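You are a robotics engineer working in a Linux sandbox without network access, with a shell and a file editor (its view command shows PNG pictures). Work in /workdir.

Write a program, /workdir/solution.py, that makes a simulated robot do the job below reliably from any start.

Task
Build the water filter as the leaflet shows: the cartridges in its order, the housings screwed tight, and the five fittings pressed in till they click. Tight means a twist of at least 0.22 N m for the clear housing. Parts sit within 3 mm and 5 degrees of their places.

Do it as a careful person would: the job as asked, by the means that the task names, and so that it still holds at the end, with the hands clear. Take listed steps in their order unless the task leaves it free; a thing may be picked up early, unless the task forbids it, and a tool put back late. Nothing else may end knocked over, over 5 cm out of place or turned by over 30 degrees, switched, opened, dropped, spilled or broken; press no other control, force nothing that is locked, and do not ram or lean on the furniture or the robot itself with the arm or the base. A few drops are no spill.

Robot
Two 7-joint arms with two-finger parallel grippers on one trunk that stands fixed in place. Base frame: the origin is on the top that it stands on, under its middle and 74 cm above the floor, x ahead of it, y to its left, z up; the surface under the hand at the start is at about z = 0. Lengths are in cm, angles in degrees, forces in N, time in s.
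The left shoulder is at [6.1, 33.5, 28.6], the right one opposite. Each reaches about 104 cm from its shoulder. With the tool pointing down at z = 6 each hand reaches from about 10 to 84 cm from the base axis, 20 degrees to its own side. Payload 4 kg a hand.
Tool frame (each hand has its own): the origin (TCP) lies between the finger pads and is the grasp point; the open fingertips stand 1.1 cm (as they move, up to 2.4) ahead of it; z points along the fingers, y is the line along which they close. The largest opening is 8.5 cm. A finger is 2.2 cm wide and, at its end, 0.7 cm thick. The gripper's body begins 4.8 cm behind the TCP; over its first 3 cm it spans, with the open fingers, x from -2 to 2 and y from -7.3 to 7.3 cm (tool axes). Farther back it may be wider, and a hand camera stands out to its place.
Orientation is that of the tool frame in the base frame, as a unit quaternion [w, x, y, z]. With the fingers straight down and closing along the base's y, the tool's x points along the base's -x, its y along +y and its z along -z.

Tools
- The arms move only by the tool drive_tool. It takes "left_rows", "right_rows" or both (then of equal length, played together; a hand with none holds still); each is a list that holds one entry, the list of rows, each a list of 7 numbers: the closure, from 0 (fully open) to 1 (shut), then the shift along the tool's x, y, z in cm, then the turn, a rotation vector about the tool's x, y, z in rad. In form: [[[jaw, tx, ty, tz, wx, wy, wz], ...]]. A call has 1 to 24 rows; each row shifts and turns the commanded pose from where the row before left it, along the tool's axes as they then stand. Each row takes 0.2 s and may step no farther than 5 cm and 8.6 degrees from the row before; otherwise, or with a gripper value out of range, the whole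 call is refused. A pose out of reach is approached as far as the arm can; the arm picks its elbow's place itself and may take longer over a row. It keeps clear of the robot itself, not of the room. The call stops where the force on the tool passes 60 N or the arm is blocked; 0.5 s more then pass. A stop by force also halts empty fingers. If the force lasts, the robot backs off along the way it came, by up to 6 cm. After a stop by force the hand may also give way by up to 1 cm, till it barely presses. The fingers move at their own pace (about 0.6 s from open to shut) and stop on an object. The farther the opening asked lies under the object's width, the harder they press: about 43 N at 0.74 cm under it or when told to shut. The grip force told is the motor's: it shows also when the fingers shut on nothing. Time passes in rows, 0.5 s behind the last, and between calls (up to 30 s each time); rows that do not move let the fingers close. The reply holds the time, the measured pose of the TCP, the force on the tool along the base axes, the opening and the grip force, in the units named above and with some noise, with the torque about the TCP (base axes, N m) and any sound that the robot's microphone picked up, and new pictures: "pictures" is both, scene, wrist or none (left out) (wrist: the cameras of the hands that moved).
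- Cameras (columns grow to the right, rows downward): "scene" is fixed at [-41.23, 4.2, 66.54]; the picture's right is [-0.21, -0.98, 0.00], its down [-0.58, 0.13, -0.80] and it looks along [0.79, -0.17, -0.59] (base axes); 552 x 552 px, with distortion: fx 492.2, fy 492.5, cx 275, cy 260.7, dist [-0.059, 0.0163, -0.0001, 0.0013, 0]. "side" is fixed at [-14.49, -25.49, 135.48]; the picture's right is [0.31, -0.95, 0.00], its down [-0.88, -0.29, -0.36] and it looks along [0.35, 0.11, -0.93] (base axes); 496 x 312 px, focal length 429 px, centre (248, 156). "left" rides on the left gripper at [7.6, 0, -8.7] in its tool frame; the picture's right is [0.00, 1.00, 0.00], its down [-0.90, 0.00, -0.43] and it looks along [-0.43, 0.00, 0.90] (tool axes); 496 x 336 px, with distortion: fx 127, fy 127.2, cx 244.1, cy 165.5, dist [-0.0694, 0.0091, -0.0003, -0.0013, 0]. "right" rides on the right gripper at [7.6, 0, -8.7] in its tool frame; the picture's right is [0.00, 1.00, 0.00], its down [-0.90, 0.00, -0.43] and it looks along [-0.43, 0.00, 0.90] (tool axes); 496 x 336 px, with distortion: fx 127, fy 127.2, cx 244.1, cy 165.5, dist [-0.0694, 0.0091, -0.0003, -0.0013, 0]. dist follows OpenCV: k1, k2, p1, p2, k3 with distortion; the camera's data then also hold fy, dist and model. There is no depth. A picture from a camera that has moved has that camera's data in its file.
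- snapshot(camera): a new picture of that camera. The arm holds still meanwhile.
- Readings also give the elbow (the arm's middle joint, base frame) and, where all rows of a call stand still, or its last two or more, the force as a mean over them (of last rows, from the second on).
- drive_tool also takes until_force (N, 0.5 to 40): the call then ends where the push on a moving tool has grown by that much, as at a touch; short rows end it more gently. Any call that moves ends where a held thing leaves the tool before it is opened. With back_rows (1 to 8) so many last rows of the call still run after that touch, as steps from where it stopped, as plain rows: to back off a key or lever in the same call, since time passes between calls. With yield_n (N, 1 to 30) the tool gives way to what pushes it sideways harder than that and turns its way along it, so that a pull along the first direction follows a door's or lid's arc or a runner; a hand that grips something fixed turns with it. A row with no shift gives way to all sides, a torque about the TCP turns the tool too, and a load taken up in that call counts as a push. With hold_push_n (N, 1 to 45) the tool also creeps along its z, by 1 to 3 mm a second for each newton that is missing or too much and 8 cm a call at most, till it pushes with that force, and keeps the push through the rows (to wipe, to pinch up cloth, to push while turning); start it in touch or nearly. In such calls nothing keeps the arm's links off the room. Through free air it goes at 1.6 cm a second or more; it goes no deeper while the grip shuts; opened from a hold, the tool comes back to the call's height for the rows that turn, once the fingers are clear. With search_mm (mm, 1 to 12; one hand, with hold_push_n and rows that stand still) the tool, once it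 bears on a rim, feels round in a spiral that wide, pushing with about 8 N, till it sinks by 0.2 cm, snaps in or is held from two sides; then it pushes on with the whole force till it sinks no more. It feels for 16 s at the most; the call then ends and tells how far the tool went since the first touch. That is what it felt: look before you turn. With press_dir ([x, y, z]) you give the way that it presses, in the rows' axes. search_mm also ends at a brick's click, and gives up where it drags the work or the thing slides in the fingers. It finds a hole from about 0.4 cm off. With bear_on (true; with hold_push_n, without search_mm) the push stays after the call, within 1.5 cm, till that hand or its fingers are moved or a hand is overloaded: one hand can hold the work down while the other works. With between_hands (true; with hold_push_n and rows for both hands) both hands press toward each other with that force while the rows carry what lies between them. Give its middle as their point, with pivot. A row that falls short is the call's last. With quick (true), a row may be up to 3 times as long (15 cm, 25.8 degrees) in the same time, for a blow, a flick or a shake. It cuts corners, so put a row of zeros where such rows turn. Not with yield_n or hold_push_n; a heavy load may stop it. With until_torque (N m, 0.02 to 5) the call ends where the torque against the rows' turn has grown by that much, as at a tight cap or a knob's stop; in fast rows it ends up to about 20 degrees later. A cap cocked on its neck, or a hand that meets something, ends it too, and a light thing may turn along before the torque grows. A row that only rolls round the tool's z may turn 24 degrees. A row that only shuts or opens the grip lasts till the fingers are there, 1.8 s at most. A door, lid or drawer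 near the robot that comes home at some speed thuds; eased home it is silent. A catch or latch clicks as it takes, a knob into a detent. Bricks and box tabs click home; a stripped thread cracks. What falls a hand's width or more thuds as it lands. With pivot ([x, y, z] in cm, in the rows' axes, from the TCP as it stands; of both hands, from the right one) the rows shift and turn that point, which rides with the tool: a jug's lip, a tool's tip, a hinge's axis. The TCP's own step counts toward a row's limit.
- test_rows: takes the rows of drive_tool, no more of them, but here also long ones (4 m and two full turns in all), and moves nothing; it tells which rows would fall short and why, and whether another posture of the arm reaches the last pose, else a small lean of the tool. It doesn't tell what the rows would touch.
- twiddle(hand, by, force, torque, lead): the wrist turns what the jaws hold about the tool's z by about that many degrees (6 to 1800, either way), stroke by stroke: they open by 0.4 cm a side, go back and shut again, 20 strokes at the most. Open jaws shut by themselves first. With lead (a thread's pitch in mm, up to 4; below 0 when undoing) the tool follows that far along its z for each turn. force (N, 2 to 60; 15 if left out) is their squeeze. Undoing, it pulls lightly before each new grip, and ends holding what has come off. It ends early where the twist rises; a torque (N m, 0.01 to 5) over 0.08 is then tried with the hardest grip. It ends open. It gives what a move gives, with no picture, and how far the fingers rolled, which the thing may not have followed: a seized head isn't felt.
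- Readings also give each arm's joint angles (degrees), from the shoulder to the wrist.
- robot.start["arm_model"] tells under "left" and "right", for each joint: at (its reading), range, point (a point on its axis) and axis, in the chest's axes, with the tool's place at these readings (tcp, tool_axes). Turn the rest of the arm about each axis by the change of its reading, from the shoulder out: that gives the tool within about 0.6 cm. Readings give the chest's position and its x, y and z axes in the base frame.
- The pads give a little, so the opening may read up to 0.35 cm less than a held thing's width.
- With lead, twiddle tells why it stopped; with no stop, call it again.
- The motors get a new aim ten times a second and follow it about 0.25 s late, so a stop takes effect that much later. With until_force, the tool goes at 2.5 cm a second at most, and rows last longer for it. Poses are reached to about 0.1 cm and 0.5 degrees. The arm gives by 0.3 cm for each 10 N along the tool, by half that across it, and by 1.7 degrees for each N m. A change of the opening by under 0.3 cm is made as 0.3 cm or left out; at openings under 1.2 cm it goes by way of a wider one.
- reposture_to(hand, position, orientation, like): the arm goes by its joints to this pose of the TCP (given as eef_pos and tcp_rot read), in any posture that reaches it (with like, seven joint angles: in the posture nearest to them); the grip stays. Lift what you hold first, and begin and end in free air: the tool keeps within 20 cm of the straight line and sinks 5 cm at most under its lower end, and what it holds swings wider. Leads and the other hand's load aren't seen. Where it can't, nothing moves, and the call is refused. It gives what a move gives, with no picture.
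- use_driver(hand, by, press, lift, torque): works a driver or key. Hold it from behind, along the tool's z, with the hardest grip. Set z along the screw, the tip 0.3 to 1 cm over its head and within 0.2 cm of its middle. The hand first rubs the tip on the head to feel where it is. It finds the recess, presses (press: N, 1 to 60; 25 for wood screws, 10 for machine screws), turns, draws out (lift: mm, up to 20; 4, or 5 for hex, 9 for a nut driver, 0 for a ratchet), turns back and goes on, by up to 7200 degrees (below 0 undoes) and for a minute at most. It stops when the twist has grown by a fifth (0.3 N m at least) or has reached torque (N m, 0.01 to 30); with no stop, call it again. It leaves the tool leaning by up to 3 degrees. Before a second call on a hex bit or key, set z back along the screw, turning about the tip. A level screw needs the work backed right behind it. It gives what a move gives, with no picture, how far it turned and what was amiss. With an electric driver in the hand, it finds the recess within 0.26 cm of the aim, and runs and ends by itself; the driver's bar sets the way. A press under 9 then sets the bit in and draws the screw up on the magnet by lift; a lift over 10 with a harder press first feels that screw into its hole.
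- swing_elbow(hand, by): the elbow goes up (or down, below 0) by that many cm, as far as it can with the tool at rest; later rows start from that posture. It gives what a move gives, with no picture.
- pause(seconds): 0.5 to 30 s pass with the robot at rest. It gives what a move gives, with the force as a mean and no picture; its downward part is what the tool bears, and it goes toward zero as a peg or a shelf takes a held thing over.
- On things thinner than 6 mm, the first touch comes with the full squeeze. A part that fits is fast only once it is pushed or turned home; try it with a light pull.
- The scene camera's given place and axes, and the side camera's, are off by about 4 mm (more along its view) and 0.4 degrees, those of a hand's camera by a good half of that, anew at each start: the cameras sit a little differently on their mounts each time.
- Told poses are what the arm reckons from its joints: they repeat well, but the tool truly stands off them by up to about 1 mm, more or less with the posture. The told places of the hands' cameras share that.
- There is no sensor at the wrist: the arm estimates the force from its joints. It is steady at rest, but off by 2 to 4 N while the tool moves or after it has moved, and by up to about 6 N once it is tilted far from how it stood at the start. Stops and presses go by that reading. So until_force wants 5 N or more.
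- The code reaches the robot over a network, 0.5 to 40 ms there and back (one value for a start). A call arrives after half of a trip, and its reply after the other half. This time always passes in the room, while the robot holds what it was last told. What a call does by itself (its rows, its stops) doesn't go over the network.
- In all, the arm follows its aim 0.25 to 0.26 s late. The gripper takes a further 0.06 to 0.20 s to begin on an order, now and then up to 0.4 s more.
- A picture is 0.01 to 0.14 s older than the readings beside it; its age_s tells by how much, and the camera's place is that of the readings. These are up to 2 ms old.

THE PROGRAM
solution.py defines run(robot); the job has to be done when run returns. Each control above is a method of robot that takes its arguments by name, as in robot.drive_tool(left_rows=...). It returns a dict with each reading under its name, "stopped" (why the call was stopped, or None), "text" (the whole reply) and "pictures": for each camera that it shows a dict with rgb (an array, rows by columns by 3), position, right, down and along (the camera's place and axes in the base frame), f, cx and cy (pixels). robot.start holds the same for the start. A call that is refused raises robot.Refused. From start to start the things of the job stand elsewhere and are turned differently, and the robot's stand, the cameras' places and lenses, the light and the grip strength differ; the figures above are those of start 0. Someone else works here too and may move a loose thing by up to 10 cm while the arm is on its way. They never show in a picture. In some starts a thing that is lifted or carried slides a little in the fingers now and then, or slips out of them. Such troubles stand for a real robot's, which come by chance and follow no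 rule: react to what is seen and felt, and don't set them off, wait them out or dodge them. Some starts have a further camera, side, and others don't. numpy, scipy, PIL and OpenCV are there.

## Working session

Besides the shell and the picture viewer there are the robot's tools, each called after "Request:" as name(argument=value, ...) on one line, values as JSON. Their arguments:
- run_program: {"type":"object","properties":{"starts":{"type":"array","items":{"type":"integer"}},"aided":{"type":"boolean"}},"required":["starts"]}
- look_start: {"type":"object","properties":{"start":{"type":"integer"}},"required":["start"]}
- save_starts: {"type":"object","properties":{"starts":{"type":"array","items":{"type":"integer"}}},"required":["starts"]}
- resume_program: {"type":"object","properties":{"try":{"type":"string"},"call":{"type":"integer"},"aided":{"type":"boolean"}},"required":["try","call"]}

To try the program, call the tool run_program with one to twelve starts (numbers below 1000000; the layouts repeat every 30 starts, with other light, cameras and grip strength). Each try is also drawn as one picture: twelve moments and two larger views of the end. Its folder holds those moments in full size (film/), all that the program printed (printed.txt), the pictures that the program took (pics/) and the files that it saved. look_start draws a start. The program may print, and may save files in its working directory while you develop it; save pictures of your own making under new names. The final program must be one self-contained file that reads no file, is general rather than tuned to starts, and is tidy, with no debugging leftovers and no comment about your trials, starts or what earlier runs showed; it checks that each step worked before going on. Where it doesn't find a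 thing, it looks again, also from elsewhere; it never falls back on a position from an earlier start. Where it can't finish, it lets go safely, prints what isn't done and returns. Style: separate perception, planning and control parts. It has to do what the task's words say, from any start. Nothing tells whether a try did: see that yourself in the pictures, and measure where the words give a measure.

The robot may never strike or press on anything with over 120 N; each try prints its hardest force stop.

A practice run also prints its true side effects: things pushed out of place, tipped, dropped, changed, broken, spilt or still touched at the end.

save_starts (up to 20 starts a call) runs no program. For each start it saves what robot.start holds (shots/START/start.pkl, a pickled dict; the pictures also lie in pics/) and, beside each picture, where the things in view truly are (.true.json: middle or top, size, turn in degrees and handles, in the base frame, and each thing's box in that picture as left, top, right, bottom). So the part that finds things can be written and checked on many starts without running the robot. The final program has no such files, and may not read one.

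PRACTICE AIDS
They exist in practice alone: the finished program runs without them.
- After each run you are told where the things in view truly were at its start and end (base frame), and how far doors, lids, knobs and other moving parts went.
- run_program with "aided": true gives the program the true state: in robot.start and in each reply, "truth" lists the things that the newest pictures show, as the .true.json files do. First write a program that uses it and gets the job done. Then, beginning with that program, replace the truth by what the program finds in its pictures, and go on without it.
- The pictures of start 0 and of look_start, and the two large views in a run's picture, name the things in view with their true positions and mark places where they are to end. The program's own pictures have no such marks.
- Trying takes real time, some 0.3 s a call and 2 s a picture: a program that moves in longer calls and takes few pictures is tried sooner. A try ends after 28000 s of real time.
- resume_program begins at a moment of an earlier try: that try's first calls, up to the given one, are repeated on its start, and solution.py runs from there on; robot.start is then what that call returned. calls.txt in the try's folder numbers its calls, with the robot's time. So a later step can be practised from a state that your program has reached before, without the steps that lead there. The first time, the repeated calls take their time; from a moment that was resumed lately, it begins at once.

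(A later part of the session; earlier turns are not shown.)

```bash
cd /workdir/dev; cat src/j_builder.py src/k_run.py
```

```text
class Builder:
    """Takes the parts to their seats, makes them fast and checks them."""

    ROUNDS = 12
    TOUCH, MOST_PUSH, TIGHT = 7.0, 52.0, 0.34

    def __init__(self, rig, pilot, scout, world):
        self.rig, self.pilot, self.scout, self.world = rig, pilot, scout, world
        self.current, self.widths, self.clicks_before, self.pressed_along = None, {}, 0, np.zeros(3)

    def install(self, seat):
        """Works on one seat till its part is fast. After a mishap it clears up and goes on from what it finds."""
        for _ in range(self.ROUNDS):
            try:
                if seat.thing is None:
                    self.bring(seat)
                if seat.thing is not None:
                    self.fasten(seat)
                    seat.done = True
                    return
            except Trouble as trouble:
                print(f"{seat.name}: {trouble}")
                self.clear_up()
        raise Trouble(f"{seat.name} could not be put in")

    def clear_up(self):
        """Frees the hands: what they still hold is put down on the bench, and what they lost is looked for."""
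        for hand in HANDS:
            thing = self.pilot.held[hand]
            try:
                if thing is not None and self.holding(hand):
                    self.rig.shift(hand, stance_of(self.world, replace(thing, at=self.pilot.held_pose(hand))).rise * EZ)
                    self.put_aside(hand)
            except Trouble as trouble:
                print(f"putting the {thing.kind} aside: {trouble}")
            if self.pilot.held[hand] is not None and not self.holding(hand):
                self.pilot.held[hand] = None
                self.world.things.remove(thing)
                self.rig.shift(hand, 5 * EZ)
                self.scout.look_around(self.rig.tool(hand)[:3, 3], 16.0)

    def holding(self, hand):
        return abs(self.rig.opening(hand) - self.widths[hand]) < min(0.5, 0.6 * self.widths[hand])

    # ---- taking a part

    def choose(self, seat):
        """The loose part that is easiest to bring to the seat; one that is already under way comes first."""
        world = self.world
        if not world.loose(seat.kind):
            self.scout.survey()
        things = [self.current] if self.current in world.loose(seat.kind) else world.loose(seat.kind)
        for direct_only in (True, False):
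            offers = [(plan_move(self.rig.arms, world, thing, seat, direct_only), thing) for thing in things]
            offers = [offer for offer in offers if offer[0]]
            if offers:
                move, self.current = min(offers, key=lambda offer: offer[0].costs[0])
                return self.current, move
        self.current = None
        for thing in things:
            self.scout.locate(thing, self.scout.pair(thing.centre, 18))
        raise Trouble("no grip is free" if things else "it can't be found")

    def bring(self, seat):
        """Takes a part to its seat, or to a stop-over on the way there."""
        if not any(self.pilot.held.values()):
            thing, move = self.choose(seat)
            move = self.take(thing, seat, move)
            if move.stopover:
                return self.put_down(move.hand, [move.stopover])
        self.insert(max(HANDS, key=lambda hand: self.pilot.held[hand] is not None), seat)

    def take(self, thing, seat, move):
        """Measures a part from close by and grips it. Gives the move as it stands after these looks."""
        rig, pilot = self.rig, self.pilot
        eye = apply(way_out(thing.at @ move.tools[0], move.widths[0]), CAMERA_AT)
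        views = self.scout.glance(thing.centre, 16, (move.hand,), earlier=[eye], opening=move.openings[0])
        if views:
            self.scout.locate(thing, views)
        for _ in range(3):
            move, planned = plan_move(rig.arms, self.world, thing, seat), thing.at
            if move is None:
                raise Trouble("no grip is free")
            tools = planned @ move.tools
            tails = np.stack([tools, shifted(tools, stance_of(self.world, thing).rise * EZ)], 1)
            k = self.come_before(move.hand, tools, move.costs, move.widths, move.openings, tails)
            views = views[-2:] + [pilot.view(move.hand)]
            self.scout.locate(thing, views)
            spin = heading((inverse(thing.at) @ planned)[:3, 0]) * (thing.kind not in FACES or lean(planned) > 10 * DEG)
            thing.at = thing.at @ spun(spin * (thing.kind != "tap"))
            if norm(apply(thing.at, thing.shape.hull) - apply(planned, thing.shape.hull)).max() < 0.5:
                LOG(f"    take {thing.kind} {move.hand} cost {move.costs[k]:.1f} pitch {np.degrees(np.arccos(-move.tools[k][2, 2])):.0f} width {move.widths[k]} open {move.openings[k]:.1f} via {move.stopover and move.stopover.at[:3, 3]}")  #DBG
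                self.close_in(move.hand, thing.at @ move.tools[k])
                if thing.kind == "seal":
                    rig.shift(move.hand, 0.4 * rig.tool(move.hand)[:3, 2], step=0.1, until_force=5)
                self.grasp(move.hand, thing, move.tools[k], move.widths[k])
                self.lift(move.hand, stance_of(self.world, thing).rise)
                return move
        raise Trouble("the part's place stays unsure")

    def come_before(self, hand, tools, costs, widths, openings, tails):
        """Brings the open hand before the best of these tool poses and tells which that is."""
        k = self.pilot.go(hand, way_out(tools, widths), costs, tails, openings[0])
        if abs(self.rig.opening(hand) - openings[k]) > 0.15:
            self.rig.grip(hand, openings[k])
        return k

    def close_in(self, hand, goal):
        """Moves along the fingers to the goal; backs out if they meet something on the way."""
        rig, start = self.rig, self.rig.tool(hand)
        depth = (goal - start)[:3, 3] @ goal[:3, 2]
        rig.line(hand, goal @ pose((0.3 - depth) * EZ))
        for short, step in ((1.2, 0.5), (0.0, 0.25)):
            if rig.line(hand, goal @ pose(-short * EZ), step=step, until_force=self.TOUCH + 1)["stopped"]:
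                break
        if norm((rig.tool(hand) - goal)[:3, 3]) > 0.3:
            rig.line(hand, start)
            raise Trouble("the fingers met something")

    def grasp(self, hand, thing, grip, width):
        """Closes the fingers. The pads set the part square between them; the rest is as it was measured."""
        rig = self.rig
        self.widths[hand] = width
        rig.grip(hand, 0.0)
        LOG(f"    grasp width {rig.opening(hand):.2f} of {width:.2f} error {(inverse(thing.at @ grip) @ rig.tool(hand))[:3, 3]} force {rig.force(hand)} grip {rig.state[hand + '_grip_force']}")  #DBG
        if not self.holding(hand):
            self.let_go(hand, width)
            raise Trouble("the grip missed")
        offset = inverse(rig.tool(hand)) @ thing.at @ grip
        squared = pose(offset[:3, 3] * [1, 0, 1], about(EY, to_rotvec(offset[:3, :3])[1]))
        self.pilot.held[hand], self.pilot.in_hand[hand] = thing, squared @ inverse(grip)
        thing.built = False

    def lift(self, hand, height):
        reply = self.rig.shift(hand, height * EZ, step=1.2)
        if reply["stopped"] or not self.holding(hand):
            raise Trouble("the part slipped as it was lifted")

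    def let_go(self, hand, width, opening=None):
        """Opens the fingers and draws them back. What they held stays where it is."""
        rig, thing = self.rig, self.pilot.held[hand]
        if thing is not None:
            thing.at, self.pilot.held[hand] = self.pilot.held_pose(hand), None
        rig.grip(hand, opening or width + 1.0)
        rig.line(hand, way_out(rig.tool(hand), width), step=1.5)

    # ---- setting a part down

    def carry(self, hand, stance):
        """Takes the held part to just over a stance, turned about its axis as suits the arm."""
        rig, width = self.rig, self.widths[hand]
        spins = np.arange(30) * 12 * DEG
        tools = np.tile(spun(spins) @ inverse(self.pilot.in_hand[hand]), (2, 1, 1, 1))
        grips = Grips(tools, np.outer([0, 5], np.ones(30)), np.full(2, width), width + np.array([1.6, 0.8]))
        solids = self.pilot.solids(hand)
        for raised in (0, 0.15, 0.3, 0.55, 1.0):
            costs = stance_costs(rig.arms[hand], solids, grips, replace(stance, at=shifted(stance.at, raised * EZ), tilt=np.pi))
            if np.isfinite(costs).any():
                break
        costs = costs + facing_cost(stance.faces, spins)
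        order = np.argsort(costs.min(0))[:min(16, np.isfinite(costs.min(0)).sum())]
        if not len(order):
            raise NoWay("the hand has no room there")
        tools = stance.at @ tools[0, order]
        k = self.pilot.go(hand, shifted(tools, stance.rise * EZ), costs.min(0)[order], tools[:, None])
        return grips.openings[costs[:, order[k]].argmin()]

    def sink(self, hand, height, floor, step=0.2, aside=np.zeros(3)):
        """Lowers the held part's origin to a height, as far as the fingertips allow. Tells whether it touched."""
        drop = min(self.pilot.held_pose(hand)[2, 3] - height, self.rig.tip_height(hand) - floor)
        if drop < 0.03:
            return False
        stopped = self.rig.shift(hand, aside - drop * EZ, step=step, until_force=self.TOUCH)["stopped"]
        if not self.holding(hand):
            raise Trouble("the part slipped out")
        return bool(stopped)

    def put_down(self, hand, stances):
        """Sets the held part on the bench in the first of these stances that the arm can get to."""
        thing = self.pilot.held[hand]
        for stance in stances:
            try:
                opening = self.carry(hand, stance)
            except NoWay:
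                continue
            self.check_grip(hand, self.pilot.view(hand))
            self.rig.line(hand, self.squared_up(hand, shifted(stance.at, 3.0 * EZ)))
            low = apply(stance.at, thing.shape.hull)[:, 2].min()
            if not self.sink(hand, stance.at[2, 3] + 0.6, stance.floor, 0.5):
                self.sink(hand, stance.at[2, 3] - low - 0.3, stance.floor)
            self.let_go(hand, self.widths[hand], opening)
            thing.at = shifted(thing.at, -apply(thing.at, thing.shape.hull)[:, 2].min() * EZ)
            return
        raise NoWay("there is no place to put it down")

    def put_aside(self, hand):
        thing = replace(self.pilot.held[hand], at=self.pilot.held_pose(hand))
        self.put_down(hand, (stance for rest in rests_on_the_way(thing.kind) for stance in
                             stopovers(self.world, self.pilot.solids(), [self.rig.arms[hand]], thing, rest)))

    def squared_up(self, hand, at):
        """The tool's pose that puts the held part's origin and axis on those of a pose, with the least turn."""
        now = self.pilot.held_pose(hand)
        return pose(at[:3, 3], swing(now[:3, 2], at[:3, 2]) @ now[:3, :3]) @ inverse(self.pilot.in_hand[hand])

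    def check_grip(self, hand, view):
        """Finds in the hand's own picture whether the part has slid or swung between the pads."""
        pilot, tool, shape = self.pilot, self.rig.tool(hand), self.pilot.held[hand].shape
        pads = apply(tool, (tip_reach(self.widths[hand]) - 0.6) * EZ)
        at = pilot.held_pose(hand)
        same, support = fit(shape, at, [view], [0, 0.2 * (pilot.held[hand].kind == "knob"), 0, 0, 0, 0], tool[:3, :3], pads, (2, 1.5))
        slid, better = fit(shape, same, [view], [0.15, 0, 0.6, 0, 0.15, 0], tool[:3, :3], pads, (7, 4, 2.5, 1.5))
        change = inverse(tool @ pose(apply(inverse(tool), pads))) @ slid @ inverse(at) @ tool @ pose(apply(inverse(tool), pads))  #DBG
        LOG(f"    in hand {support:.2f} free {better:.2f} change {change[:3, 3]} pitch {np.degrees(to_rotvec(change[:3, :3])[1]):.1f} width {self.rig.opening(hand)}")  #DBG
        pilot.in_hand[hand] = inverse(tool) @ (slid if better > 1.35 * support + 0.05 else same)

    def insert(self, hand, seat):
        """Measures the seat, lines the held part up over it and lowers it in."""
        rig, pilot, scout, world = self.rig, self.pilot, self.scout, self.world
        thing, fitting = pilot.held[hand], FITS[seat.kind]
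        self.clicks_before, self.pressed_along = rig.clicks, np.zeros(3)
        self.last_hand = hand  #DBG
        for _ in range(3):
            views = scout.pair(world.pose_of(seat, fitting.entry)[:3, 3], 16, (hand,))
            self.check_grip(hand, views[-1])
            scout.track_manifold(views)
            opening = self.carry(hand, seat_stance(world, seat))
            views.append(pilot.view(hand))
            self.check_grip(hand, views[-1])
            if scout.track_manifold(views[-1:]) < 0.6:
                break
        scout.track_manifold(views)
        self.thread_on(hand, seat, scout.mouth(seat, views))
        seat.thing, thing.built = thing, True
        if seat.kind != "housing":
            self.let_go(hand, self.widths[hand], opening)

    def thread_on(self, hand, seat, mouth):
        """Lowers the held part through its seat's mouth to where it is let go."""
        rig, fitting, foot = self.rig, FITS[seat.kind], lambda: self.pilot.held_pose(hand)[:3, 3]
        bottom = fitting.home + 0.3 if seat.kind in PORTS else fitting.release - 0.3
        rig.line(hand, self.squared_up(hand, pose(mouth + (fitting.entry + 1.4) * EZ)))
        for height in (fitting.entry + 0.9, fitting.entry + 0.4):
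            self.sink(hand, height, fitting.fingers, 0.5, (mouth - foot()) * [1, 1, 0])
        LOG(f"    lined up {(foot() - mouth)} lean {np.degrees(lean(self.pilot.held_pose(hand))):.1f}")  #DBG
        touched = self.sink(hand, max(fitting.entry - 0.8, bottom), fitting.fingers, 0.15, (mouth - foot()) * [1, 1, 0])
        LOG(f"    entered {touched} {(foot() - mouth)} force {rig.force(hand)}")  #DBG
        if touched and foot()[2] > max(fitting.entry - 0.45, fitting.release + 0.2):
            self.feel_for_mouth(hand, seat)
        elif seat.kind not in PORTS:
            aside = (self.world.pose_of(seat, 0.0)[:3, 3] - mouth) * (fitting.mouth is TUBE_END)
            self.sink(hand, fitting.release + 0.6, fitting.fingers, 0.45, aside)
        touched = self.sink(hand, bottom, fitting.fingers)
        LOG(f"    down {foot() - self.world.pose_of(seat, 0.0)[:3, 3]} force {rig.force(hand)} tips {rig.tip_height(hand):.2f}")  #DBG
        if foot()[2] > (min(fitting.release + 0.5, fitting.drop) if touched else fitting.drop):
            raise Trouble("it doesn't go down onto its seat")

    def feel_for_mouth(self, hand, seat):
        """The part bears on a rim: it feels round for the way in."""
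        rig, fitting = self.rig, FITS[seat.kind]
        if fitting.mouth is TUBE_END:
            raise Trouble("it bears on the tube's end")
        rig.stand(hand, 3, hold_push_n=10, search_mm=4, press_dir=(-rig.tool(hand)[2, :3]).tolist())

    # ---- making a part fast

    def fasten(self, seat):
        if seat.kind == "housing":
            self.screw(seat)
        if seat.kind in FACES:
            self.face(seat)
        if seat.kind in PORTS:
            self.press(seat)
            if self.rig.clicks == self.clicks_before:
                self.inspect(seat)
                raise Trouble("no click was heard")
        if seat.kind == "seal":
            self.scout.dbg_pose(seat, [self.pilot.view(self.last_hand)])  #DBG
            any(self.press(seat) for _ in range(4))
        self.inspect(seat)

    def inspect(self, seat, views=None):
        """Checks in pictures that the part is on its seat. If it isn't, it counts as loose again."""
        world, thing, home = self.world, seat.thing, FITS[seat.kind].home
        views = views or [self.pilot.look(world.pose_of(seat, home)[:3, 3] + thing.shape.middle, 17)]
        sway = 0.05 * (seat.kind in ("tube", "tap"))
        for _ in range(2):
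            self.scout.track_manifold(views)
            axis = world.pose_of(seat, home)[:3, 3]
            at = pose(axis, about(EZ, heading(thing.at[:3, 0])))
            slack = [0.02 if sway else 0.3] * 2 + [0, sway, sway, 0.2 * (seat.kind == "tap")]
            shape = SEATED.get(seat.kind, thing.shape)
            at, support = fit(shape, at, views, slack, pivot=axis)
            score = support * np.sqrt(likeness(shape, at, views))
            LOG(f"    inspect {seat.kind} score {score:.2f} off {at[:3, 3] - axis} lean {np.degrees(lean(at)):.1f}")  #DBG
            if score > 0.7 * SURE and norm(at[:3, 3] - axis) < 0.4:
                thing.at = at
                return
            views = views[-1:] + self.scout.glance(thing.centre, 17, earlier=[views[-1].eye])
        seat.thing, thing.built = None, False
        raise Trouble("it isn't on its seat")

    def reach_for(self, thing, grips, stances, extra=0.0):
        """Brings a hand round a part, or onto it, in a grip that suits all these stances of the part."""
        offers = []
        for hand in HANDS:
            solids = self.world.solids(without=[thing]) + [Balls(self.rig.arms[other(hand)].column, 0.5)]
            costs = extra + np.max([stance_costs(self.rig.arms[hand], solids, grips, stance) for stance in stances], 0)
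            offers.append((costs.min(initial=np.inf) + 0.03 * norm(self.rig.tool(hand)[:3, 3] - thing.centre), hand, costs))
        least, hand, costs = min(offers, key=lambda offer: offer[0])
        if not np.isfinite(least):
            raise NoWay("no hand has room there")
        g, a = np.unravel_index(np.argsort(costs, None)[:min(20, np.isfinite(costs).sum())], costs.shape)
        tails = np.stack([stance.at @ grips.tools[g, a] for stance in stances], 1)
        k = self.come_before(hand, tails[:, 0], costs[g, a], grips.widths[g], grips.openings[g], tails)
        self.close_in(hand, tails[k, 0])
        return hand, grips.tools[g[k], a[k]], grips.widths[g[k]]

    def face(self, seat):
        """Turns a fitting that stands loose in its port till it faces as the leaflet shows."""
        rig, world, thing, faces = self.rig, self.world, seat.thing, FACES[seat.kind]
        for _ in range(6):
            views = self.scout.pair(apply(thing.at, thing.shape.hull[:, 2].max() * EZ * (1 - 0.4 * (seat.kind == "tap"))), 14)
            self.inspect(seat, views)
            thing.at = facing(seat.kind, thing.at, views)
            angle = -wrap(faces * heading((inverse(world.manifold) @ thing.at)[:3, 0])) / faces
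            LOG(f"    face {seat.kind} off by {np.degrees(angle):.1f}")  #DBG
            if abs(angle) < 2.5 * DEG or rig.clicks > self.clicks_before:
                return
            start = Stance(world.pose_of(seat, FITS[seat.kind].home + 0.15) @ spun(heading((inverse(world.manifold) @ thing.at)[:3, 0])),
                           FITS[seat.kind].fingers, 0.0)
            grips = shortlist(grips_of(seat.kind), start, start)
            for share in (1, 0.6, 0.35, 0.2):
                stances = [replace(start, at=start.at @ spun(a))
                           for a in np.linspace(0, share * angle, 2 + int(abs(share * angle) / (25 * DEG)))]
                try:
                    hand, grip, width = self.reach_for(thing, grips, stances)
                except NoWay:
                    continue
                self.grasp(hand, replace(thing, at=start.at), grip, width)
                turn = start.at @ spun(np.linspace(0, share * angle, 12)) @ inverse(start.at)
                rig.drive(hand, resample(turn @ rig.tool(hand)))
                thing.at = self.pilot.held_pose(hand)
                self.let_go(hand, width)
                break

    def press(self, seat):
        """Pushes a part home with the fingertips, harder step by step. Tells whether it got there."""
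        rig, thing, fitting, ring = self.rig, seat.thing, FITS[seat.kind], seat.kind == "seal"
        grips = presses_of(seat.kind)
        spin = spun(heading((inverse(self.world.manifold) @ thing.at)[:3, 0]))
        above, home = (self.world.pose_of(seat, z) @ spin for z in (fitting.release + 0.6, fitting.home))
        again = 12 * np.abs((home @ grips.tools)[..., :3, 1] @ self.pressed_along)
        low = above if ring else home
        hand, grip, width = self.reach_for(thing, grips, [Stance(above, 0.0, 0.0), Stance(shifted(low, 0.3 * EZ), 0.0, 0.0)], again)
        start, goal, clicks = rig.tool(hand), home @ grip, rig.clicks
        self.pressed_along = start[:3, 1]
        rig.line(hand, shifted(goal, -0.3 * EZ), step=0.2, until_force=self.TOUCH)
        idle, most = rig.force(hand)[2], 36.0 if ring else self.MOST_PUSH
        for step in range(14):
            push, off = rig.force(hand)[2] - idle, (rig.tool(hand) - goal)[:3, 3]
            LOG(f"    press push {push:.0f} off {off} w {rig.opening(hand)} clicks {rig.clicks - clicks}")  #DBG
            arrived = off[2] < 0.12 and push > 10 if ring else off[2] < 0.25 and rig.clicks > clicks
            if arrived or push > most - 3 or off[2] < -0.45 or rig.opening(hand) > width + 0.55:
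                break
            down, along = min(7 if ring else 11, most - push) * -EZ, rig.tool(hand)[:3, 2]
            aim = shifted(rig.tool(hand), 0.02 * (down + (down @ along) * along) - 0.7 * off * [1, 1, 0])
            wiggle = ring * (push > 10) * (-1) ** (step // 2) * 7 * DEG
            if rig.line(hand, turned(aim, about(EZ, wiggle), home[:3, 3]))["stopped"]:
                break
        rig.shift(hand, (0.04 * rig.force(hand)[2] + 0.2) * EZ)
        if ring:
            rig.grip(hand, width + 1.6)
        rig.shift(hand, max((start - rig.tool(hand))[2, 3], 0.3) * EZ)
        rig.line(hand, way_out(start, width), step=1.5)
        return arrived

    def screw(self, seat):
        """Runs a housing down its thread, then tightens it while pushing down, so that the manifold stays put."""
        rig, thing, fitting = self.rig, seat.thing, FITS[seat.kind]
        hand = next((h for h in HANDS if self.pilot.held[h] is thing), None)
        if hand is None:
            stance = Stance(self.world.pose_of(seat, thing.at[2, 3]), fitting.fingers, 0.0, DEG)
            hand, grip, width = self.reach_for(thing, shortlist(grips_of("housing"), stance, stance), [stance])
            self.grasp(hand, replace(thing, at=stance.at), grip, width)
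        in_hand, width = self.pilot.in_hand[hand], self.widths[hand]
        thing.at, self.pilot.held[hand] = self.pilot.held_pose(hand), None
        for _ in range(3):
            reply = rig.call("twiddle", hand=hand, by=1200, force=25, torque=0.15, lead=3)
            thing.at = rig.tool(hand) @ in_hand
            LOG(f"    twiddled foot {thing.at[:3, 3] - self.world.pose_of(seat, 0)[:3, 3]}")  #DBG
            if "twist" in (reply["stopped"] or ""):
                break
        tight = self.tighten(hand, width)
        rig.line(hand, way_out(rig.tool(hand), width), step=1.5)
        if not tight or thing.at[2, 3] > fitting.home + 0.3:
            raise Trouble("it isn't tight" if not tight else "it is tight but not down")

    def tighten(self, hand, width):
        """Turns in small steps till the twist, as a mean of several readings, is well over what counts as tight."""
        rig = self.rig

        def roll(angle):
            count = int(abs(angle) / ROW_ROLL) + 1
            rig.drive(hand, spun(np.linspace(0, angle, count + 1)))

        def twist(count):
            return np.mean([rig.stand(hand) and rig.twist(hand) for _ in range(count)])

        for _ in range(4):
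            spare = rig.arms[hand].limits[6, 1] - rig.joints(hand)[6] * np.sign(rig.arms[hand].axes[6].sum())
            if spare < 80 * DEG:
                roll(spare - 100 * DEG)
            idle = twist(1)
            rig.grip(hand, 0.0)
            rig.shift(hand, -1.0 * EZ)
            firm = 0
            for _ in range(14):
                roll(4 * DEG)
                now = twist(3) - idle
                LOG(f"    twist {now:.2f} force {rig.force(hand)}")  #DBG
                firm = firm + 1 if now > 0.75 * self.TIGHT else 0
                if firm and (now > self.TIGHT and twist(5) - idle > self.TIGHT or firm > 3):
                    break
            rig.shift(hand, 1.0 * EZ, opening=width + 1.5)
            if firm:
                return True
        return False
def first_look(rig):
    """The manifold's pose, from the pictures of the start or else from new ones with the hands raised."""
    views = [rig.view(camera, picture) for camera, picture in rig.robot.start["pictures"].items()]
    for _ in range(3):
        at, score = find_manifold(views)
        LOG(f"manifold score {score:.2f}")  #DBG
        if score > 0.35:
            return at
        for hand in HANDS:
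            rig.line(hand, turned(shifted(rig.tool(hand), 5 * EZ), about(EZ, -0.8), rig.tool(hand)[:3, 3]))
        views = [rig.view(camera) for camera in rig.robot.start["pictures"]]
    raise Trouble("the manifold can't be found")


def run(robot):
    rig, seats, builder = Rig(robot), [], None
    try:
        world = World(first_look(rig))
        pilot = Pilot(rig, world)
        scout = Scout(rig, pilot, world)
        builder = Builder(rig, pilot, scout, world)
        scout.survey(scout.calibrate_cameras())
        seats = seats_in_order(scout.read_leaflet())
        for seat in seats:
            builder.install(seat)
    except Trouble as trouble:
        print(f"Stopped: {trouble}.")
    undone = [seat.name for seat in seats if not seat.done] if seats else ["the whole filter"]
    print(f"Not done: {', '.join(undone)}." if undone else "The filter is built.")
```

```bash
cd /workdir/dev; cat src/h_pilot.py src/i_scout.py src/c_robot.py
```

```text
def other(hand):
    return HANDS[1 - HANDS.index(hand)]


class Pilot:
    """Moves the hands through free room and takes pictures."""

    def __init__(self, rig, world):
        self.rig, self.world = rig, world
        self.held = {hand: None for hand in HANDS}
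        self.in_hand = {hand: np.eye(4) for hand in HANDS}

    def solids(self, hand=None):
        """What a hand has to keep clear of, the other arm's column included but not its links."""
        columns = [Balls(self.rig.arms[h].column, 0.5) for h in HANDS if h != hand]
        unknown = [] if self.world.surveyed or hand is None else [Block(np.eye(4), (-200, -200, 0), (200, 200, 11.5))]
        return self.world.solids(without=self.held.values()) + columns + unknown

    def surroundings(self, hand):
        body = self.rig.body(other(hand))
        links = len(Arm.LINKS)
        return self.solids(hand) + [Balls(body[1:links], 1.5), Balls(body[links:], 1.5)]

    def moving_body(self, hand, opening=None):
        """The hand and its load, in the tool's frame."""
        body = hand_balls(max(self.rig.opening(hand), opening or 0))
        if self.held[hand] is None:
            return body
        skin = apply(self.in_hand[hand], self.held[hand].shape.hull[::2])
        return np.concatenate([body, np.c_[skin, np.zeros(len(skin))]])

    def plan(self, hand, goals, costs, tails=None, opening=None):
        rig = self.rig
        return find_path(rig.arms[hand], self.surroundings(hand), rig.joints(hand), rig.tool(hand),
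                         self.moving_body(hand, opening), goals, costs, tails)

    def follow(self, hand, path, opening=None):
        """Plays a path, in shorter stretches near the walls. Leaves off where the elbow goes another way."""
        arm, poses = self.rig.arms[hand], path.poses
        while len(poses) > 1:
            joints = [self.rig.joints(hand)]
            for target in poses[1:]:
                joints.append(arm.follow(joints[-1], target)[0])
            joints = np.array(joints)
            if poses is not path.poses and (arm.spare(joints).min() < DEG or
                                            link_gap(arm, self.surroundings(hand), joints).min() < 0):
                return
            room = gaps(self.world.walls(), arm.link_balls(joints), 40.0, bench=False).min(1)
            rows = max(3, np.argmin(np.r_[room > 1.5 * np.arange(len(room)) - 3, False]) - 1)
            reply = self.rig.drive(hand, poses[:rows + 1], opening)
            self.dbg = getattr(self, "dbg", []) + [(hand, poses[:rows + 1], joints[:rows + 1], self.rig.joints(hand), self.rig.joints(other(hand)))]  #DBG
            if reply["stopped"]:
                raise Trouble(f"the {hand} arm was stopped on its way: {reply['stopped']}")
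            poses = poses[rows:]

    def go(self, hand, goals, costs, tails=None, opening=None):
        """Takes the hand to the best of the goals and tells which that is."""
        rig, arm = self.rig, self.rig.arms[hand]

        def onward(q, tool):
            return find_path(arm, self.solids(hand), q, tool, self.moving_body(hand, opening), goals, costs, tails)

        wanted = arm.link_balls(arm.solve(goals[:3], np.zeros(len(goals[:3]))))[:, 2:]
        self.make_room(other(hand), np.concatenate([*wanted, *moved(goals[:3], PALM)]), 5.0)
        remedies = [self.clear_way, self.raise_elbow, self.clear_way, self.detour, self.clear_way, self.reposture,
                    self.detour, self.clear_way]
        untried = iter(remedies)
        for _ in range(len(remedies) + 2):
            path = self.plan(hand, goals, costs, tails, opening)
            if path is not None:
                self.follow(hand, path, opening)
                if rig.miss(hand, goals[path.goal]) < 0.8:
                    return path.goal
            elif not any(remedy(hand, goals[0], onward) for remedy in untried):
                break
        arm.dead_ends.append(arm.wrist(goals))
        raise NoWay(f"the {hand} hand finds no way")

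    def clear_way(self, hand, goal, onward):
        """Moves the other arm away from the path that this one would take if it were alone."""
        path = onward(self.rig.joints(hand), self.rig.tool(hand))
        if path is None:
            return False
        swept = self.rig.arms[hand].body(path.joints[::2], FULL_OPENING)
        return self.make_room(other(hand), np.concatenate(swept[:, np.r_[2:len(Arm.LINKS), -18:0]]), 6.0)

    def make_room(self, hand, wanted, enough):
        """Moves an idle arm away from the balls that the other one is going to fill. Tells whether it did."""
        arm, reach = self.rig.arms[hand], 18.0
        claim = [Balls(wanted)]
        now = gaps(claim, self.rig.body(hand)[2:], reach, bench=False).min()
        if now > enough:
            return False
        tools = resting_poses(arm)
        bodies = arm.body(arm.solve(tools, np.zeros(len(tools))), FULL_OPENING)[:, 2:]
        room = gaps(claim, bodies, reach, bench=False).min(1)
        return self.go_best(hand, tools, np.where(room > now + 1, 0.8 * (reach - room), np.inf))

    def go_best(self, hand, tools, costs):
        """Goes to a good one of these poses, if there is a plain path. Tells whether it did."""
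        order, costs = pick_goals(self.rig.arms[hand], self.surroundings(hand), self.rig.tool(hand),
                                  self.moving_body(hand), tools, costs, len(tools))
        for first in range(0, len(order), 20):
            path = self.plan(hand, tools[order[first:first + 20]], costs[first:first + 20])
            if path is not None:
                self.follow(hand, path)
                return True
        return False

    def way_points(self, hand, goal):
        """Free poses from which a goal might be reached, high ones near it first."""
        arm = self.rig.arms[hand]
        height, inward, yaw = grid((17, 26), (0, 9, 18), np.arange(4) * np.pi / 2)
        near = goal[:3, 3] * [1, 1, 0] + np.outer(height, EZ) + np.outer(inward, unit((arm.shoulder - goal[:3, 3]) * [1, 1, 0]))
        tools = np.concatenate([pose(near, tool_rotation(yaw + yaw_and_tilt(goal)[0])), resting_poses(arm)])
        order, _ = pick_goals(arm, self.solids(hand), goal, self.moving_body(hand), tools, np.zeros(len(tools)), 60)
        return tools[order]

    def detour(self, hand, goal, onward):
        """Goes to a pose from which there is a path to the goal, or else just backs away."""
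        rig, arm = self.rig, self.rig.arms[hand]
        for tool in self.way_points(hand, goal)[::4]:
            path = find_path(arm, self.solids(hand), rig.joints(hand), rig.tool(hand), self.moving_body(hand),
                             tool[None], np.zeros(1))
            if path is not None and onward(path.joints[-1], tool) is not None:
                self.clear_way(hand, tool, lambda *_: path)
                if self.go_best(hand, tool[None], np.zeros(1)):
                    return True
        tools = resting_poses(arm)
        return self.go_best(hand, tools, np.where(norm((tools - rig.tool(hand))[:, :3, 3]) > 10, 0, np.inf))

    def raise_elbow(self, hand, *_):
        arm, q = self.rig.arms[hand], self.rig.joints(hand)
        swept = arm.solve(np.tile(self.rig.tool(hand), (8, 1, 1)), np.linspace(arm.swivel(q), 0, 8))
        room = link_gap(arm, self.surroundings(hand), swept)
        rise = np.diff(arm.link_balls(swept[[0, -1]])[:, 5, 2])[0]
        worthwhile = rise > 1.0 and room.min() > min(1.0, room[0] - 0.1)
        if worthwhile:
            self.rig.call("swing_elbow", hand=hand, by=float(rise))
        return worthwhile

    def reposture(self, hand, goal, onward):
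        """Unwinds the arm's joints in free air, into a posture from which there is a path to the goal."""
        rig, arm = self.rig, self.rig.arms[hand]
        tools = np.repeat(self.way_points(hand, goal), 3, 0)
        fresh = arm.solve(tools, np.resize([0, -25 * DEG, 25 * DEG], len(tools)))
        costs = np.abs(fresh - rig.joints(hand)).max(1) + strain(arm, fresh) + 0.02 * np.arange(len(tools))
        solids, body, tries = self.surroundings(hand), self.moving_body(hand), 0
        for i in np.argsort(costs):
            swept = np.linspace(rig.joints(hand), fresh[i], 30)
            room = np.minimum(link_gap(arm, solids, swept), gaps(solids, moved(arm.forward(swept), body)).min(1))
            if room.min() > 2.5 and tries < 15:
                tries += 1
                if onward(arm.follow(fresh[i], tools[i])[0], tools[i]) is not None:
                    x, y, z, w = Rotation.from_matrix(tools[i, :3, :3]).as_quat()
                    rig.call("reposture_to", hand=hand, position=tools[i, :3, 3].tolist(), orientation=[w, x, y, z],
                             like=np.degrees(fresh[i]).tolist())
                    return True
        return False

    def look(self, target, distance, hands=HANDS, earlier=(), yaw=None, opening=None):
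        """Brings a hand's camera to a point and takes a picture."""
        tools, costs = looking_poses(self.solids(), target, distance, earlier, yaw)
        offers = []
        for hand in hands:
            order, each = pick_goals(self.rig.arms[hand], self.solids(hand), self.rig.tool(hand),
                                     self.moving_body(hand, opening), tools, costs)
            if len(order):
                trip = 0.03 * norm(self.rig.tool(hand)[:3, 3] - target)
                offers.append((each.min() + trip, hand, tools[order], each))
        if not offers:
            raise NoWay("no camera can be brought there")
        _, hand, goals, each = min(offers, key=lambda offer: offer[0])
        self.go(hand, goals, each, opening=opening)
        return self.view(hand)

    def view(self, hand):
        thing = self.held[hand]
        load = None if thing is None else moved(self.held_pose(hand), BULKS[thing.kind].balls())
        return self.rig.view(hand, load=load)

    def held_pose(self, hand):
        return self.rig.tool(hand) @ self.in_hand[hand]
class Scout:
    """Finds and measures things, taking the cameras to where they are needed."""

    SURVEY_SPOTS = ((44, 20), (44, -15), (15, -20), (12, 20), (-14, -20), (-16, 20), (-43, -15), (-43, 20))

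    def __init__(self, rig, pilot, world):
        self.rig, self.pilot, self.world = rig, pilot, world

    def glance(self, target, distance, hands=HANDS, **wishes):
        """One view in a list, or none if no camera gets there."""
        try:
            return [self.pilot.look(target, distance, hands, **wishes)]
        except NoWay:
            return []

    def pair(self, target, distance, hands=HANDS):
        """Views of a point from two sides."""
        views = [self.pilot.look(target, distance, hands)]
        return views + self.glance(target, distance, hands, earlier=[views[0].eye])

    def calibrate_cameras(self):
        """Shows the manifold to each hand's camera from four sides, which tells how that sits on its mount."""
        rig, world, views = self.rig, self.world, []
        spots = box_points(BENCH_LOW, BENCH_HIGH - [0, 20], 2.5)
        rig.bench = apply(world.room, np.c_[spots, np.zeros(len(spots))])
        line = apply(world.manifold, np.linspace((-13, -1, 3.5), (13, -1, 3.5), 14))
        for hand in HANDS:
            target = line[np.abs(norm((line - rig.arms[hand].shoulder)[:, :2]) - 44).argmin()]
            yaws = yaw_and_tilt(rig.tool(hand))[0] + np.copysign(np.arange(4) * np.pi / 2, rig.joints(hand)[6])
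            for yaw in yaws:
                views += self.glance(target, 22, (hand,), yaw=yaw)
        self.track_manifold(views[-2:])
        at = fit(MANIFOLD, world.manifold, views, [1, 1, 0, 0, 0, 0.05], reaches=(6, 4))[0]
        world.manifold = calibrate(MANIFOLD, at, views, rig.mounts)
        return views

    def survey(self, views=()):
        """Looks over the whole bench for the leaflet, the racks and the parts that aren't known."""
        world, views = self.world, list(views)
        for spot in self.SURVEY_SPOTS:
            views += self.glance(apply(world.room, (*spot, 0.0)), 28)
        if not world.surveyed:
            world.leaflet = find_leaflet(views, world.leaflet)
        self.take_stock(views, world.surveyed)
        world.surveyed = True

    def look_around(self, centre, radius=13.0):
        """Takes stock again where something has been moved or has fallen."""
        self.take_stock(self.pair(centre * [1, 1, 0] + 2 * EZ, 24), True, centre, radius)

    def take_stock(self, views, anywhere, centre=None, radius=None):
        """Brings the world up to date from the views. While parts are missing it adds views of doubtful spots."""
        world, visited = self.world, []
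        if world.surveyed:
            self.track_manifold(views)
        plan = world.plan_of(views, centre, radius)
        for name, at in find_racks(plan, world.open_bench(plan)).items():
            if centre is None or norm(at[:2, 3] - centre[:2]) < radius:
                world.racks[name] = at
        for thing in world.loose():
            near = best_views(views, thing.centre, 3)
            if near and near[0].scale(thing.centre) > 3.5 and settle(thing.kind, thing.at, near)[1] < 0.6 * SURE:
                world.things.remove(thing)
        for _ in range(8 if centre is None else 2):
            doubtful = world.take_stock(plan)
            doubtful = world.take_stock(plan, True) if anywhere else doubtful
            if not any(map(world.missing, KIT)):
                break
            coverage = cv2.blur(plan.coverage(), (7, 7))
            poor = plan.peaks(np.where(world.in_reach(plan, self.rig.arms), 1 / (1 + coverage), 0), 9, 12, 0)
            targets = [thing.centre for thing in doubtful[:3]] + [plan.points[cell].astype(float) for cell in poor]
            for target in targets:
                if all(norm(target - earlier) > 4 for earlier in visited):
                    visited.append(target)
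                    views = views + self.glance(target, 20)
                    break
            plan = world.plan_of(views, centre, radius)

    def read_leaflet(self):
        """The order of the cartridges from the gauge's end."""
        target, readings, eyes = apply(self.world.leaflet @ LEAFLET_LEAN, CARTRIDGE_DRAWINGS[1]), [], []
        for distance in (18, 18, 24, 14):
            for view in self.glance(target, distance, earlier=eyes[-1:]):
                eyes.append(view.eye)
                readings.append(read_cartridges(view, self.world.leaflet))
                if readings[-1][1] > 0.25:
                    return readings[-1][0]
        order, clearness = max(readings, key=lambda reading: reading[1], default=(None, 0))
        if clearness < 0.1:
            raise Trouble("the leaflet can't be read")
        return order

    def track_manifold(self, views):
        """Follows the manifold, which stands loose. Tells how far it has gone."""
        world, shape = self.world, self.world.assembly()
        at, support = fit(shape, world.manifold, views, [0.5, 0.5, 0, 0, 0, 0.02], reaches=(5, 3, 1.5))
        LOG(f"    manifold support {support:.2f} moved {apply(inverse(world.manifold), at[:3, 3])[:2]} {np.degrees(heading((inverse(world.manifold) @ at)[:3, 0])):.2f}")  #DBG
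        if support < 0.18:
            guess = find_manifold(views + [self.rig.view("scene")])[0]
            found, better = fit(shape, guess, views, [1, 1, 0, 0, 0, 0.05], reaches=(7, 4, 3, 1.5))
            at = found if better > 1.5 * support + 0.05 else at if support > 0.1 else world.manifold
        gone = norm(apply(at, shape.a) - apply(world.manifold, shape.a)).max()
        world.move_manifold(at)
        return gone

    def mouth(self, seat, views):
        """The point, at the bench's level, over which a part has to be lowered to meet its seat."""
        world, shape = self.world, FITS[seat.kind].mouth
        at = world.pose_of(seat, 0.0)
        if shape is TUBE_END:
            tube = min((t for t in world.things if t.built and t.kind == "tube"), key=lambda t: norm(t.centre - at[:3, 3]))
            at[:2, 3] = apply(tube.at, (0, 0, TUBE_TOP - PLATE_TOP))[:2]
        if shape is not None:
            found, support = fit(shape, at, views, [0.4, 0.4, 0, 0, 0, 0], reaches=(4, 2.5, 1.5))
            LOG(f"    mouth support {support:.2f} off axis {apply(inverse(world.pose_of(seat, 0.0)), found[:3, 3])[:2]} singles", *[(lambda f: f"{(f[0] - found)[:2, 3]}{f[1]:.2f}")(fit(shape, found, [v], [0.4, 0.4, 0, 0, 0, 0], reaches=(2, 1.5))) for v in views])  #DBG
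            if support < 0.12:
                raise Trouble("its seat can't be made out")
            at = found
        return at[:3, 3]

    def locate(self, thing, views):
        """Measures a part that should be about where it was. If it isn't, it is looked for and the step ends."""
        world, kind = self.world, thing.kind
        plan = world.plan_of(views, thing.centre, 3.0)
        near = norm((plan.points - thing.centre)[..., :2]) < 3.0
        floors = [(z, cells & near, rests) for z, cells, rests in world.floors(plan, kind, [thing])]
        at, score = settle(kind, thing.at, views)
        score, at = max([(1.1 * score, at)] + search(kind, plan, floors, 2), key=lambda find: find[0])
        if len(views) > 1 and abs(np.sin(2 * lean(at))) > 0.1:
            at = fit(thing.shape, at, views, [0.3, 0.3, 0.2, 0.08, 0.08, 0.08], reaches=(3, 2, 1.5))[0]
        newest = settle(kind, at, views[-1:], (1.5,), 0.0)[1]
        LOG(f"    locate {kind} score {score:.2f} newest {newest:.2f} lean {np.degrees(lean(at)):.0f} at {apply(at, thing.shape.middle)} moved {apply(at, thing.shape.middle) - thing.centre}")  #DBG
        if min(score, 1.3 * newest) < SURE:
            world.things.remove(thing)
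            self.look_around(thing.centre)
            raise Trouble("the part is no longer where it was")
        thing.at = facing(kind, at, views)

    def dbg_pose(self, seat, views):  #DBG
        at, s = fit(seat.thing.shape, seat.thing.at, views, [0.1, 0.1, 1, 0.2, 0.2, 0], reaches=(7, 5, 3, 1.5))  #DBG
        LOG(f"    released {(inverse(self.world.pose_of(seat, 0.0)) @ at)[:3, 3]} lean {np.degrees(lean(at)):.0f} support {s:.2f}")  #DBG
# The hand, in the tool's frame. Bodies are sets of balls: rows of x, y, z, radius.
FULL_OPENING, PAD_LENGTH, PAD_HALF_WIDTH = 8.5, 3.75, 1.1
CAMERA_AT = np.array([7.6, 0.0, -8.7])


def tip_reach(opening):
    """How far the fingertips stand ahead of the TCP."""
    return np.sqrt(5.7 ** 2 - (3.7 - (FULL_OPENING - opening) / 2) ** 2) - 3.24


def balls(xs, ys, zs, radius):
    points = np.stack(grid(xs, ys, zs), -1)
    return np.c_[points, np.full(len(points), radius)]


def strut(a, b, count, xs, radius):
    return np.concatenate([balls(xs, [y], [z], radius) for y, z in np.linspace(a, b, count)])


def finger_balls(opening):
    face, tip = opening / 2, tip_reach(opening)
    knee, heel = (face + 0.77, tip - 4.45), (face + 2.57, tip - 5.1)
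    crank = (1 - opening / FULL_OPENING) * 0.8 - 0.12
    knuckle = (3.06 + 3.17 * np.cos(crank), -8.35 + 3.17 * np.sin(crank))
    one = np.concatenate([
        balls([-0.75, 0, 0.75], [face + 0.36], tip - np.array([0.36, 1.1, 1.85]), 0.36),
        balls([-1.1, 1.1], [face, face + 0.7], [tip], 0.0),
        balls([-0.65, 0.65], [face + 0.68], tip - np.array([2.5, 3.4]), 0.68),
        strut(knee, heel, 3, [-1.25, 0, 1.25], 0.72),
        strut(heel, knuckle, 5, [-1.25, 0, 1.25], 0.72)[3:],
        strut((1.32, -7.75), knee, 6, [-1.25, 1.25], 0.7)[4:-2]])
    return np.concatenate([one, one * [1, -1, 1, 1]])


PALM = np.concatenate([
    balls([0], [-1, 1], [-6.7], 1.95), balls([0], [-2.6, 0, 2.6], [-8.3], 2.1),
    balls([-1.9, 1.9], [-1.2, 1.2], [-10.7], 1.9), balls([0], [0], [-12.2, -14.5], 4.0),
    balls([-4.4], [-1.3, 1.3], [-9.5, -11.0], 1.5), balls([6.6], [-3.0, 0, 3.0], [-15.6], 2.4)])
CAMERA_BODY = np.array([[8.4, 0, -10.1, 2.1], [5.5, 0, -11.8, 1.2]])


def hand_balls(opening):
    return np.concatenate([finger_balls(opening), PALM, CAMERA_BODY])


def moved(t, body):
    points = apply(t, body[:, :3])
    return np.concatenate([points, np.broadcast_to(body[:, 3:], points.shape[:-1] + (1,))], -1)


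MAST_FOOT = np.concatenate([
    np.c_[2.9 * direction(np.arange(10) * np.pi / 5) + 2.2 * EZ, np.full(10, 2.6)], balls([0], [0], [6], 3.0),
    balls(np.linspace(-9.8, 6.5, 11), [-1.5, 1.5], [9.8], 1.4)])
MAST_POLE = np.concatenate([np.c_[np.linspace((0.5, 0, 12), (-18, 0, 78), 24), np.full(24, 2.4)],
                            balls([-13], [-4.5, 4.5], [82], 6.0)])


class Arm:
    """Kinematics of one arm. All methods take stacks of joint vectors or poses."""

    LINKS = ((1, 0.0, 6.0), (2, 0.2, 5.2), (2, 0.38, 4.9), (2, 0.56, 4.9), (2, 0.76, 5.0), (3, 0.0, 6.6),
             (4, 0.28, 4.9), (4, 0.5, 4.4), (4, 0.73, 4.3), (5, 0.0, 5.6), (6, 0.2, 4.2), (6, 0.34, 4.0),
             (6, 0.46, 4.0))

    def __init__(self, model, chest):
        self.limits = np.radians(model["range"])
        self.points, self.axes = np.array(model["point"]) + chest, unit(np.array(model["axis"]))
        self.tool = pose(np.array(model["tcp"]) + chest,
                         Rotation.from_matrix(np.array(model["tool_axes"]).T).as_matrix())
        for i in range(6, -1, -1):
            back = about(self.axes[i], -np.radians(model["at"][i]))
            self.points[i:] = (self.points[i:] - self.points[i]) @ back.T + self.points[i]
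            self.axes[i:] = self.axes[i:] @ back.T
            self.tool = turned(self.tool, back, self.points[i])
        self.shoulder = self.points[1]
        self.upper, self.fore, self.hand = np.diff(np.r_[self.points[1::2, 2], self.tool[2, 3]])
        self.column = balls(self.points[:1, 0], self.points[:1, 1], np.arange(1, 30, 3.5), 5.2)
        self.radii = np.array([link[2] for link in self.LINKS])
        self.dead_ends = []

    def _chain(self, q):
        rotation, shift = np.eye(3), np.zeros(3)
        points, axes = [], []
        for i in range(7):
            points.append(np.broadcast_to(rotation @ self.points[i] + shift, q.shape[:-1] + (3,)))
            rotation = rotation @ about(self.axes[i], q[..., i])
            shift = points[-1] - rotation @ self.points[i]
            axes.append(rotation @ self.axes[i])
        return np.stack(points, -2), np.stack(axes, -2), pose(shift, rotation) @ self.tool

    def forward(self, q):
        return self._chain(q)[2]

    def link_balls(self, q):
        points, _, tool = self._chain(q)
        stops = [points[..., 1, :], points[..., 3, :], points[..., 5, :], tool[..., :3, 3]]
        centres = np.stack([stops[(j - 1) // 2] * (1 - f) + stops[(j + 1) // 2] * f for j, f, _ in self.LINKS], -2)
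        return np.concatenate([centres, np.broadcast_to(self.radii[:, None], centres.shape[:-1] + (1,))], -1)

    def body(self, q, opening):
        return np.concatenate([self.link_balls(q), moved(self.forward(q), hand_balls(opening))], -2)

    def follow(self, q, target, rounds=2):
        """The joints that reach the target with the least motion, as the robot picks them, and the miss."""
        for _ in range(rounds):
            points, axes, tool = self._chain(q)
            e = target[..., :3, :3] @ np.swapaxes(tool[..., :3, :3], -1, -2)
            error = np.concatenate([(target - tool)[..., :3, 3] / 30,
                                    (e[..., [2, 0, 1], [1, 2, 0]] - e[..., [1, 2, 0], [2, 0, 1]]) / 2], -1)
            jt = np.concatenate([np.cross(axes, tool[..., None, :3, 3] - points) / 30, axes], -1)
            gram = np.swapaxes(jt, -1, -2) @ jt + 1e-3 * np.eye(6)
            q = q + (jt @ np.linalg.solve(gram, error[..., None]))[..., 0]
        return q, norm(error) * 30

    def wrist(self, tool):
        return tool[..., :3, 3] - self.hand * tool[..., :3, 2]

    def _elbow_axes(self, wrist):
        line = unit(wrist - self.shoulder)
        up = unit(EZ - line * line[..., 2:])
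        return line, up, np.cross(up, line)

    def swivel(self, q):
        """How far the elbow is swung from its highest place about the line from shoulder to wrist."""
        points = self._chain(q)[0]
        _, up, side = self._elbow_axes(points[..., 5, :])
        elbow = points[..., 3, :] - self.shoulder
        return np.arctan2(dot(elbow, side), dot(elbow, up))

    def solve(self, tool, swivel, back_shoulder=False, back_wrist=False):
        """Joints for a tool pose and a swivel, good to a degree or two."""
        def angles(m, flip):
            a = np.stack([np.arctan2(m[..., 1, 2], m[..., 0, 2]), np.arccos(np.clip(m[..., 2, 2], -1, 1)),
                          np.arctan2(m[..., 2, 1], -m[..., 2, 0])], -1)
            return a * [1, -1, 1] + [np.pi, 0, np.pi] if flip else a

        wrist = self.wrist(tool)
        line, up, side = self._elbow_axes(wrist)
        bend = np.arccos(np.clip((norm(wrist - self.shoulder) ** 2 - self.upper ** 2 - self.fore ** 2)
                                 / (2 * self.upper * self.fore), -1, 1))
        out = np.cos(swivel)[..., None] * up + np.sin(swivel)[..., None] * side
        rise = np.arctan2(self.fore * np.sin(bend), self.upper + self.fore * np.cos(bend))[..., None]
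        z, y = np.cos(rise) * line + np.sin(rise) * out, np.cross(out, line)
        upper = np.stack([np.cross(y, z), y, z], -1)
        rest = np.swapaxes(upper @ about(EY, bend), -1, -2) @ tool[..., :3, :3] @ self.tool[:3, :3].T
        q = np.concatenate([angles(upper, back_shoulder), np.broadcast_to(bend, z.shape[:-1])[..., None],
                            angles(rest, back_wrist)], -1)
        return wrap(q * np.sign(self.axes.sum(1)))

    def backward(self, points):
        """A cost for reaching behind the shoulder, or across the mast."""
        outward = heading(points - self.shoulder) * np.sign(self.shoulder[1])
        return 0.15 * np.maximum(np.abs(outward - 12 * DEG) / DEG - 95, 0)

    def spare(self, q):
        """The least angle left to a joint's limit; the stretched elbow counts as a limit too."""
        room = np.minimum(q - self.limits[:, 0], self.limits[:, 1] - q)
        return np.minimum(room.min(-1), q[..., 3] - 14 * DEG)
```

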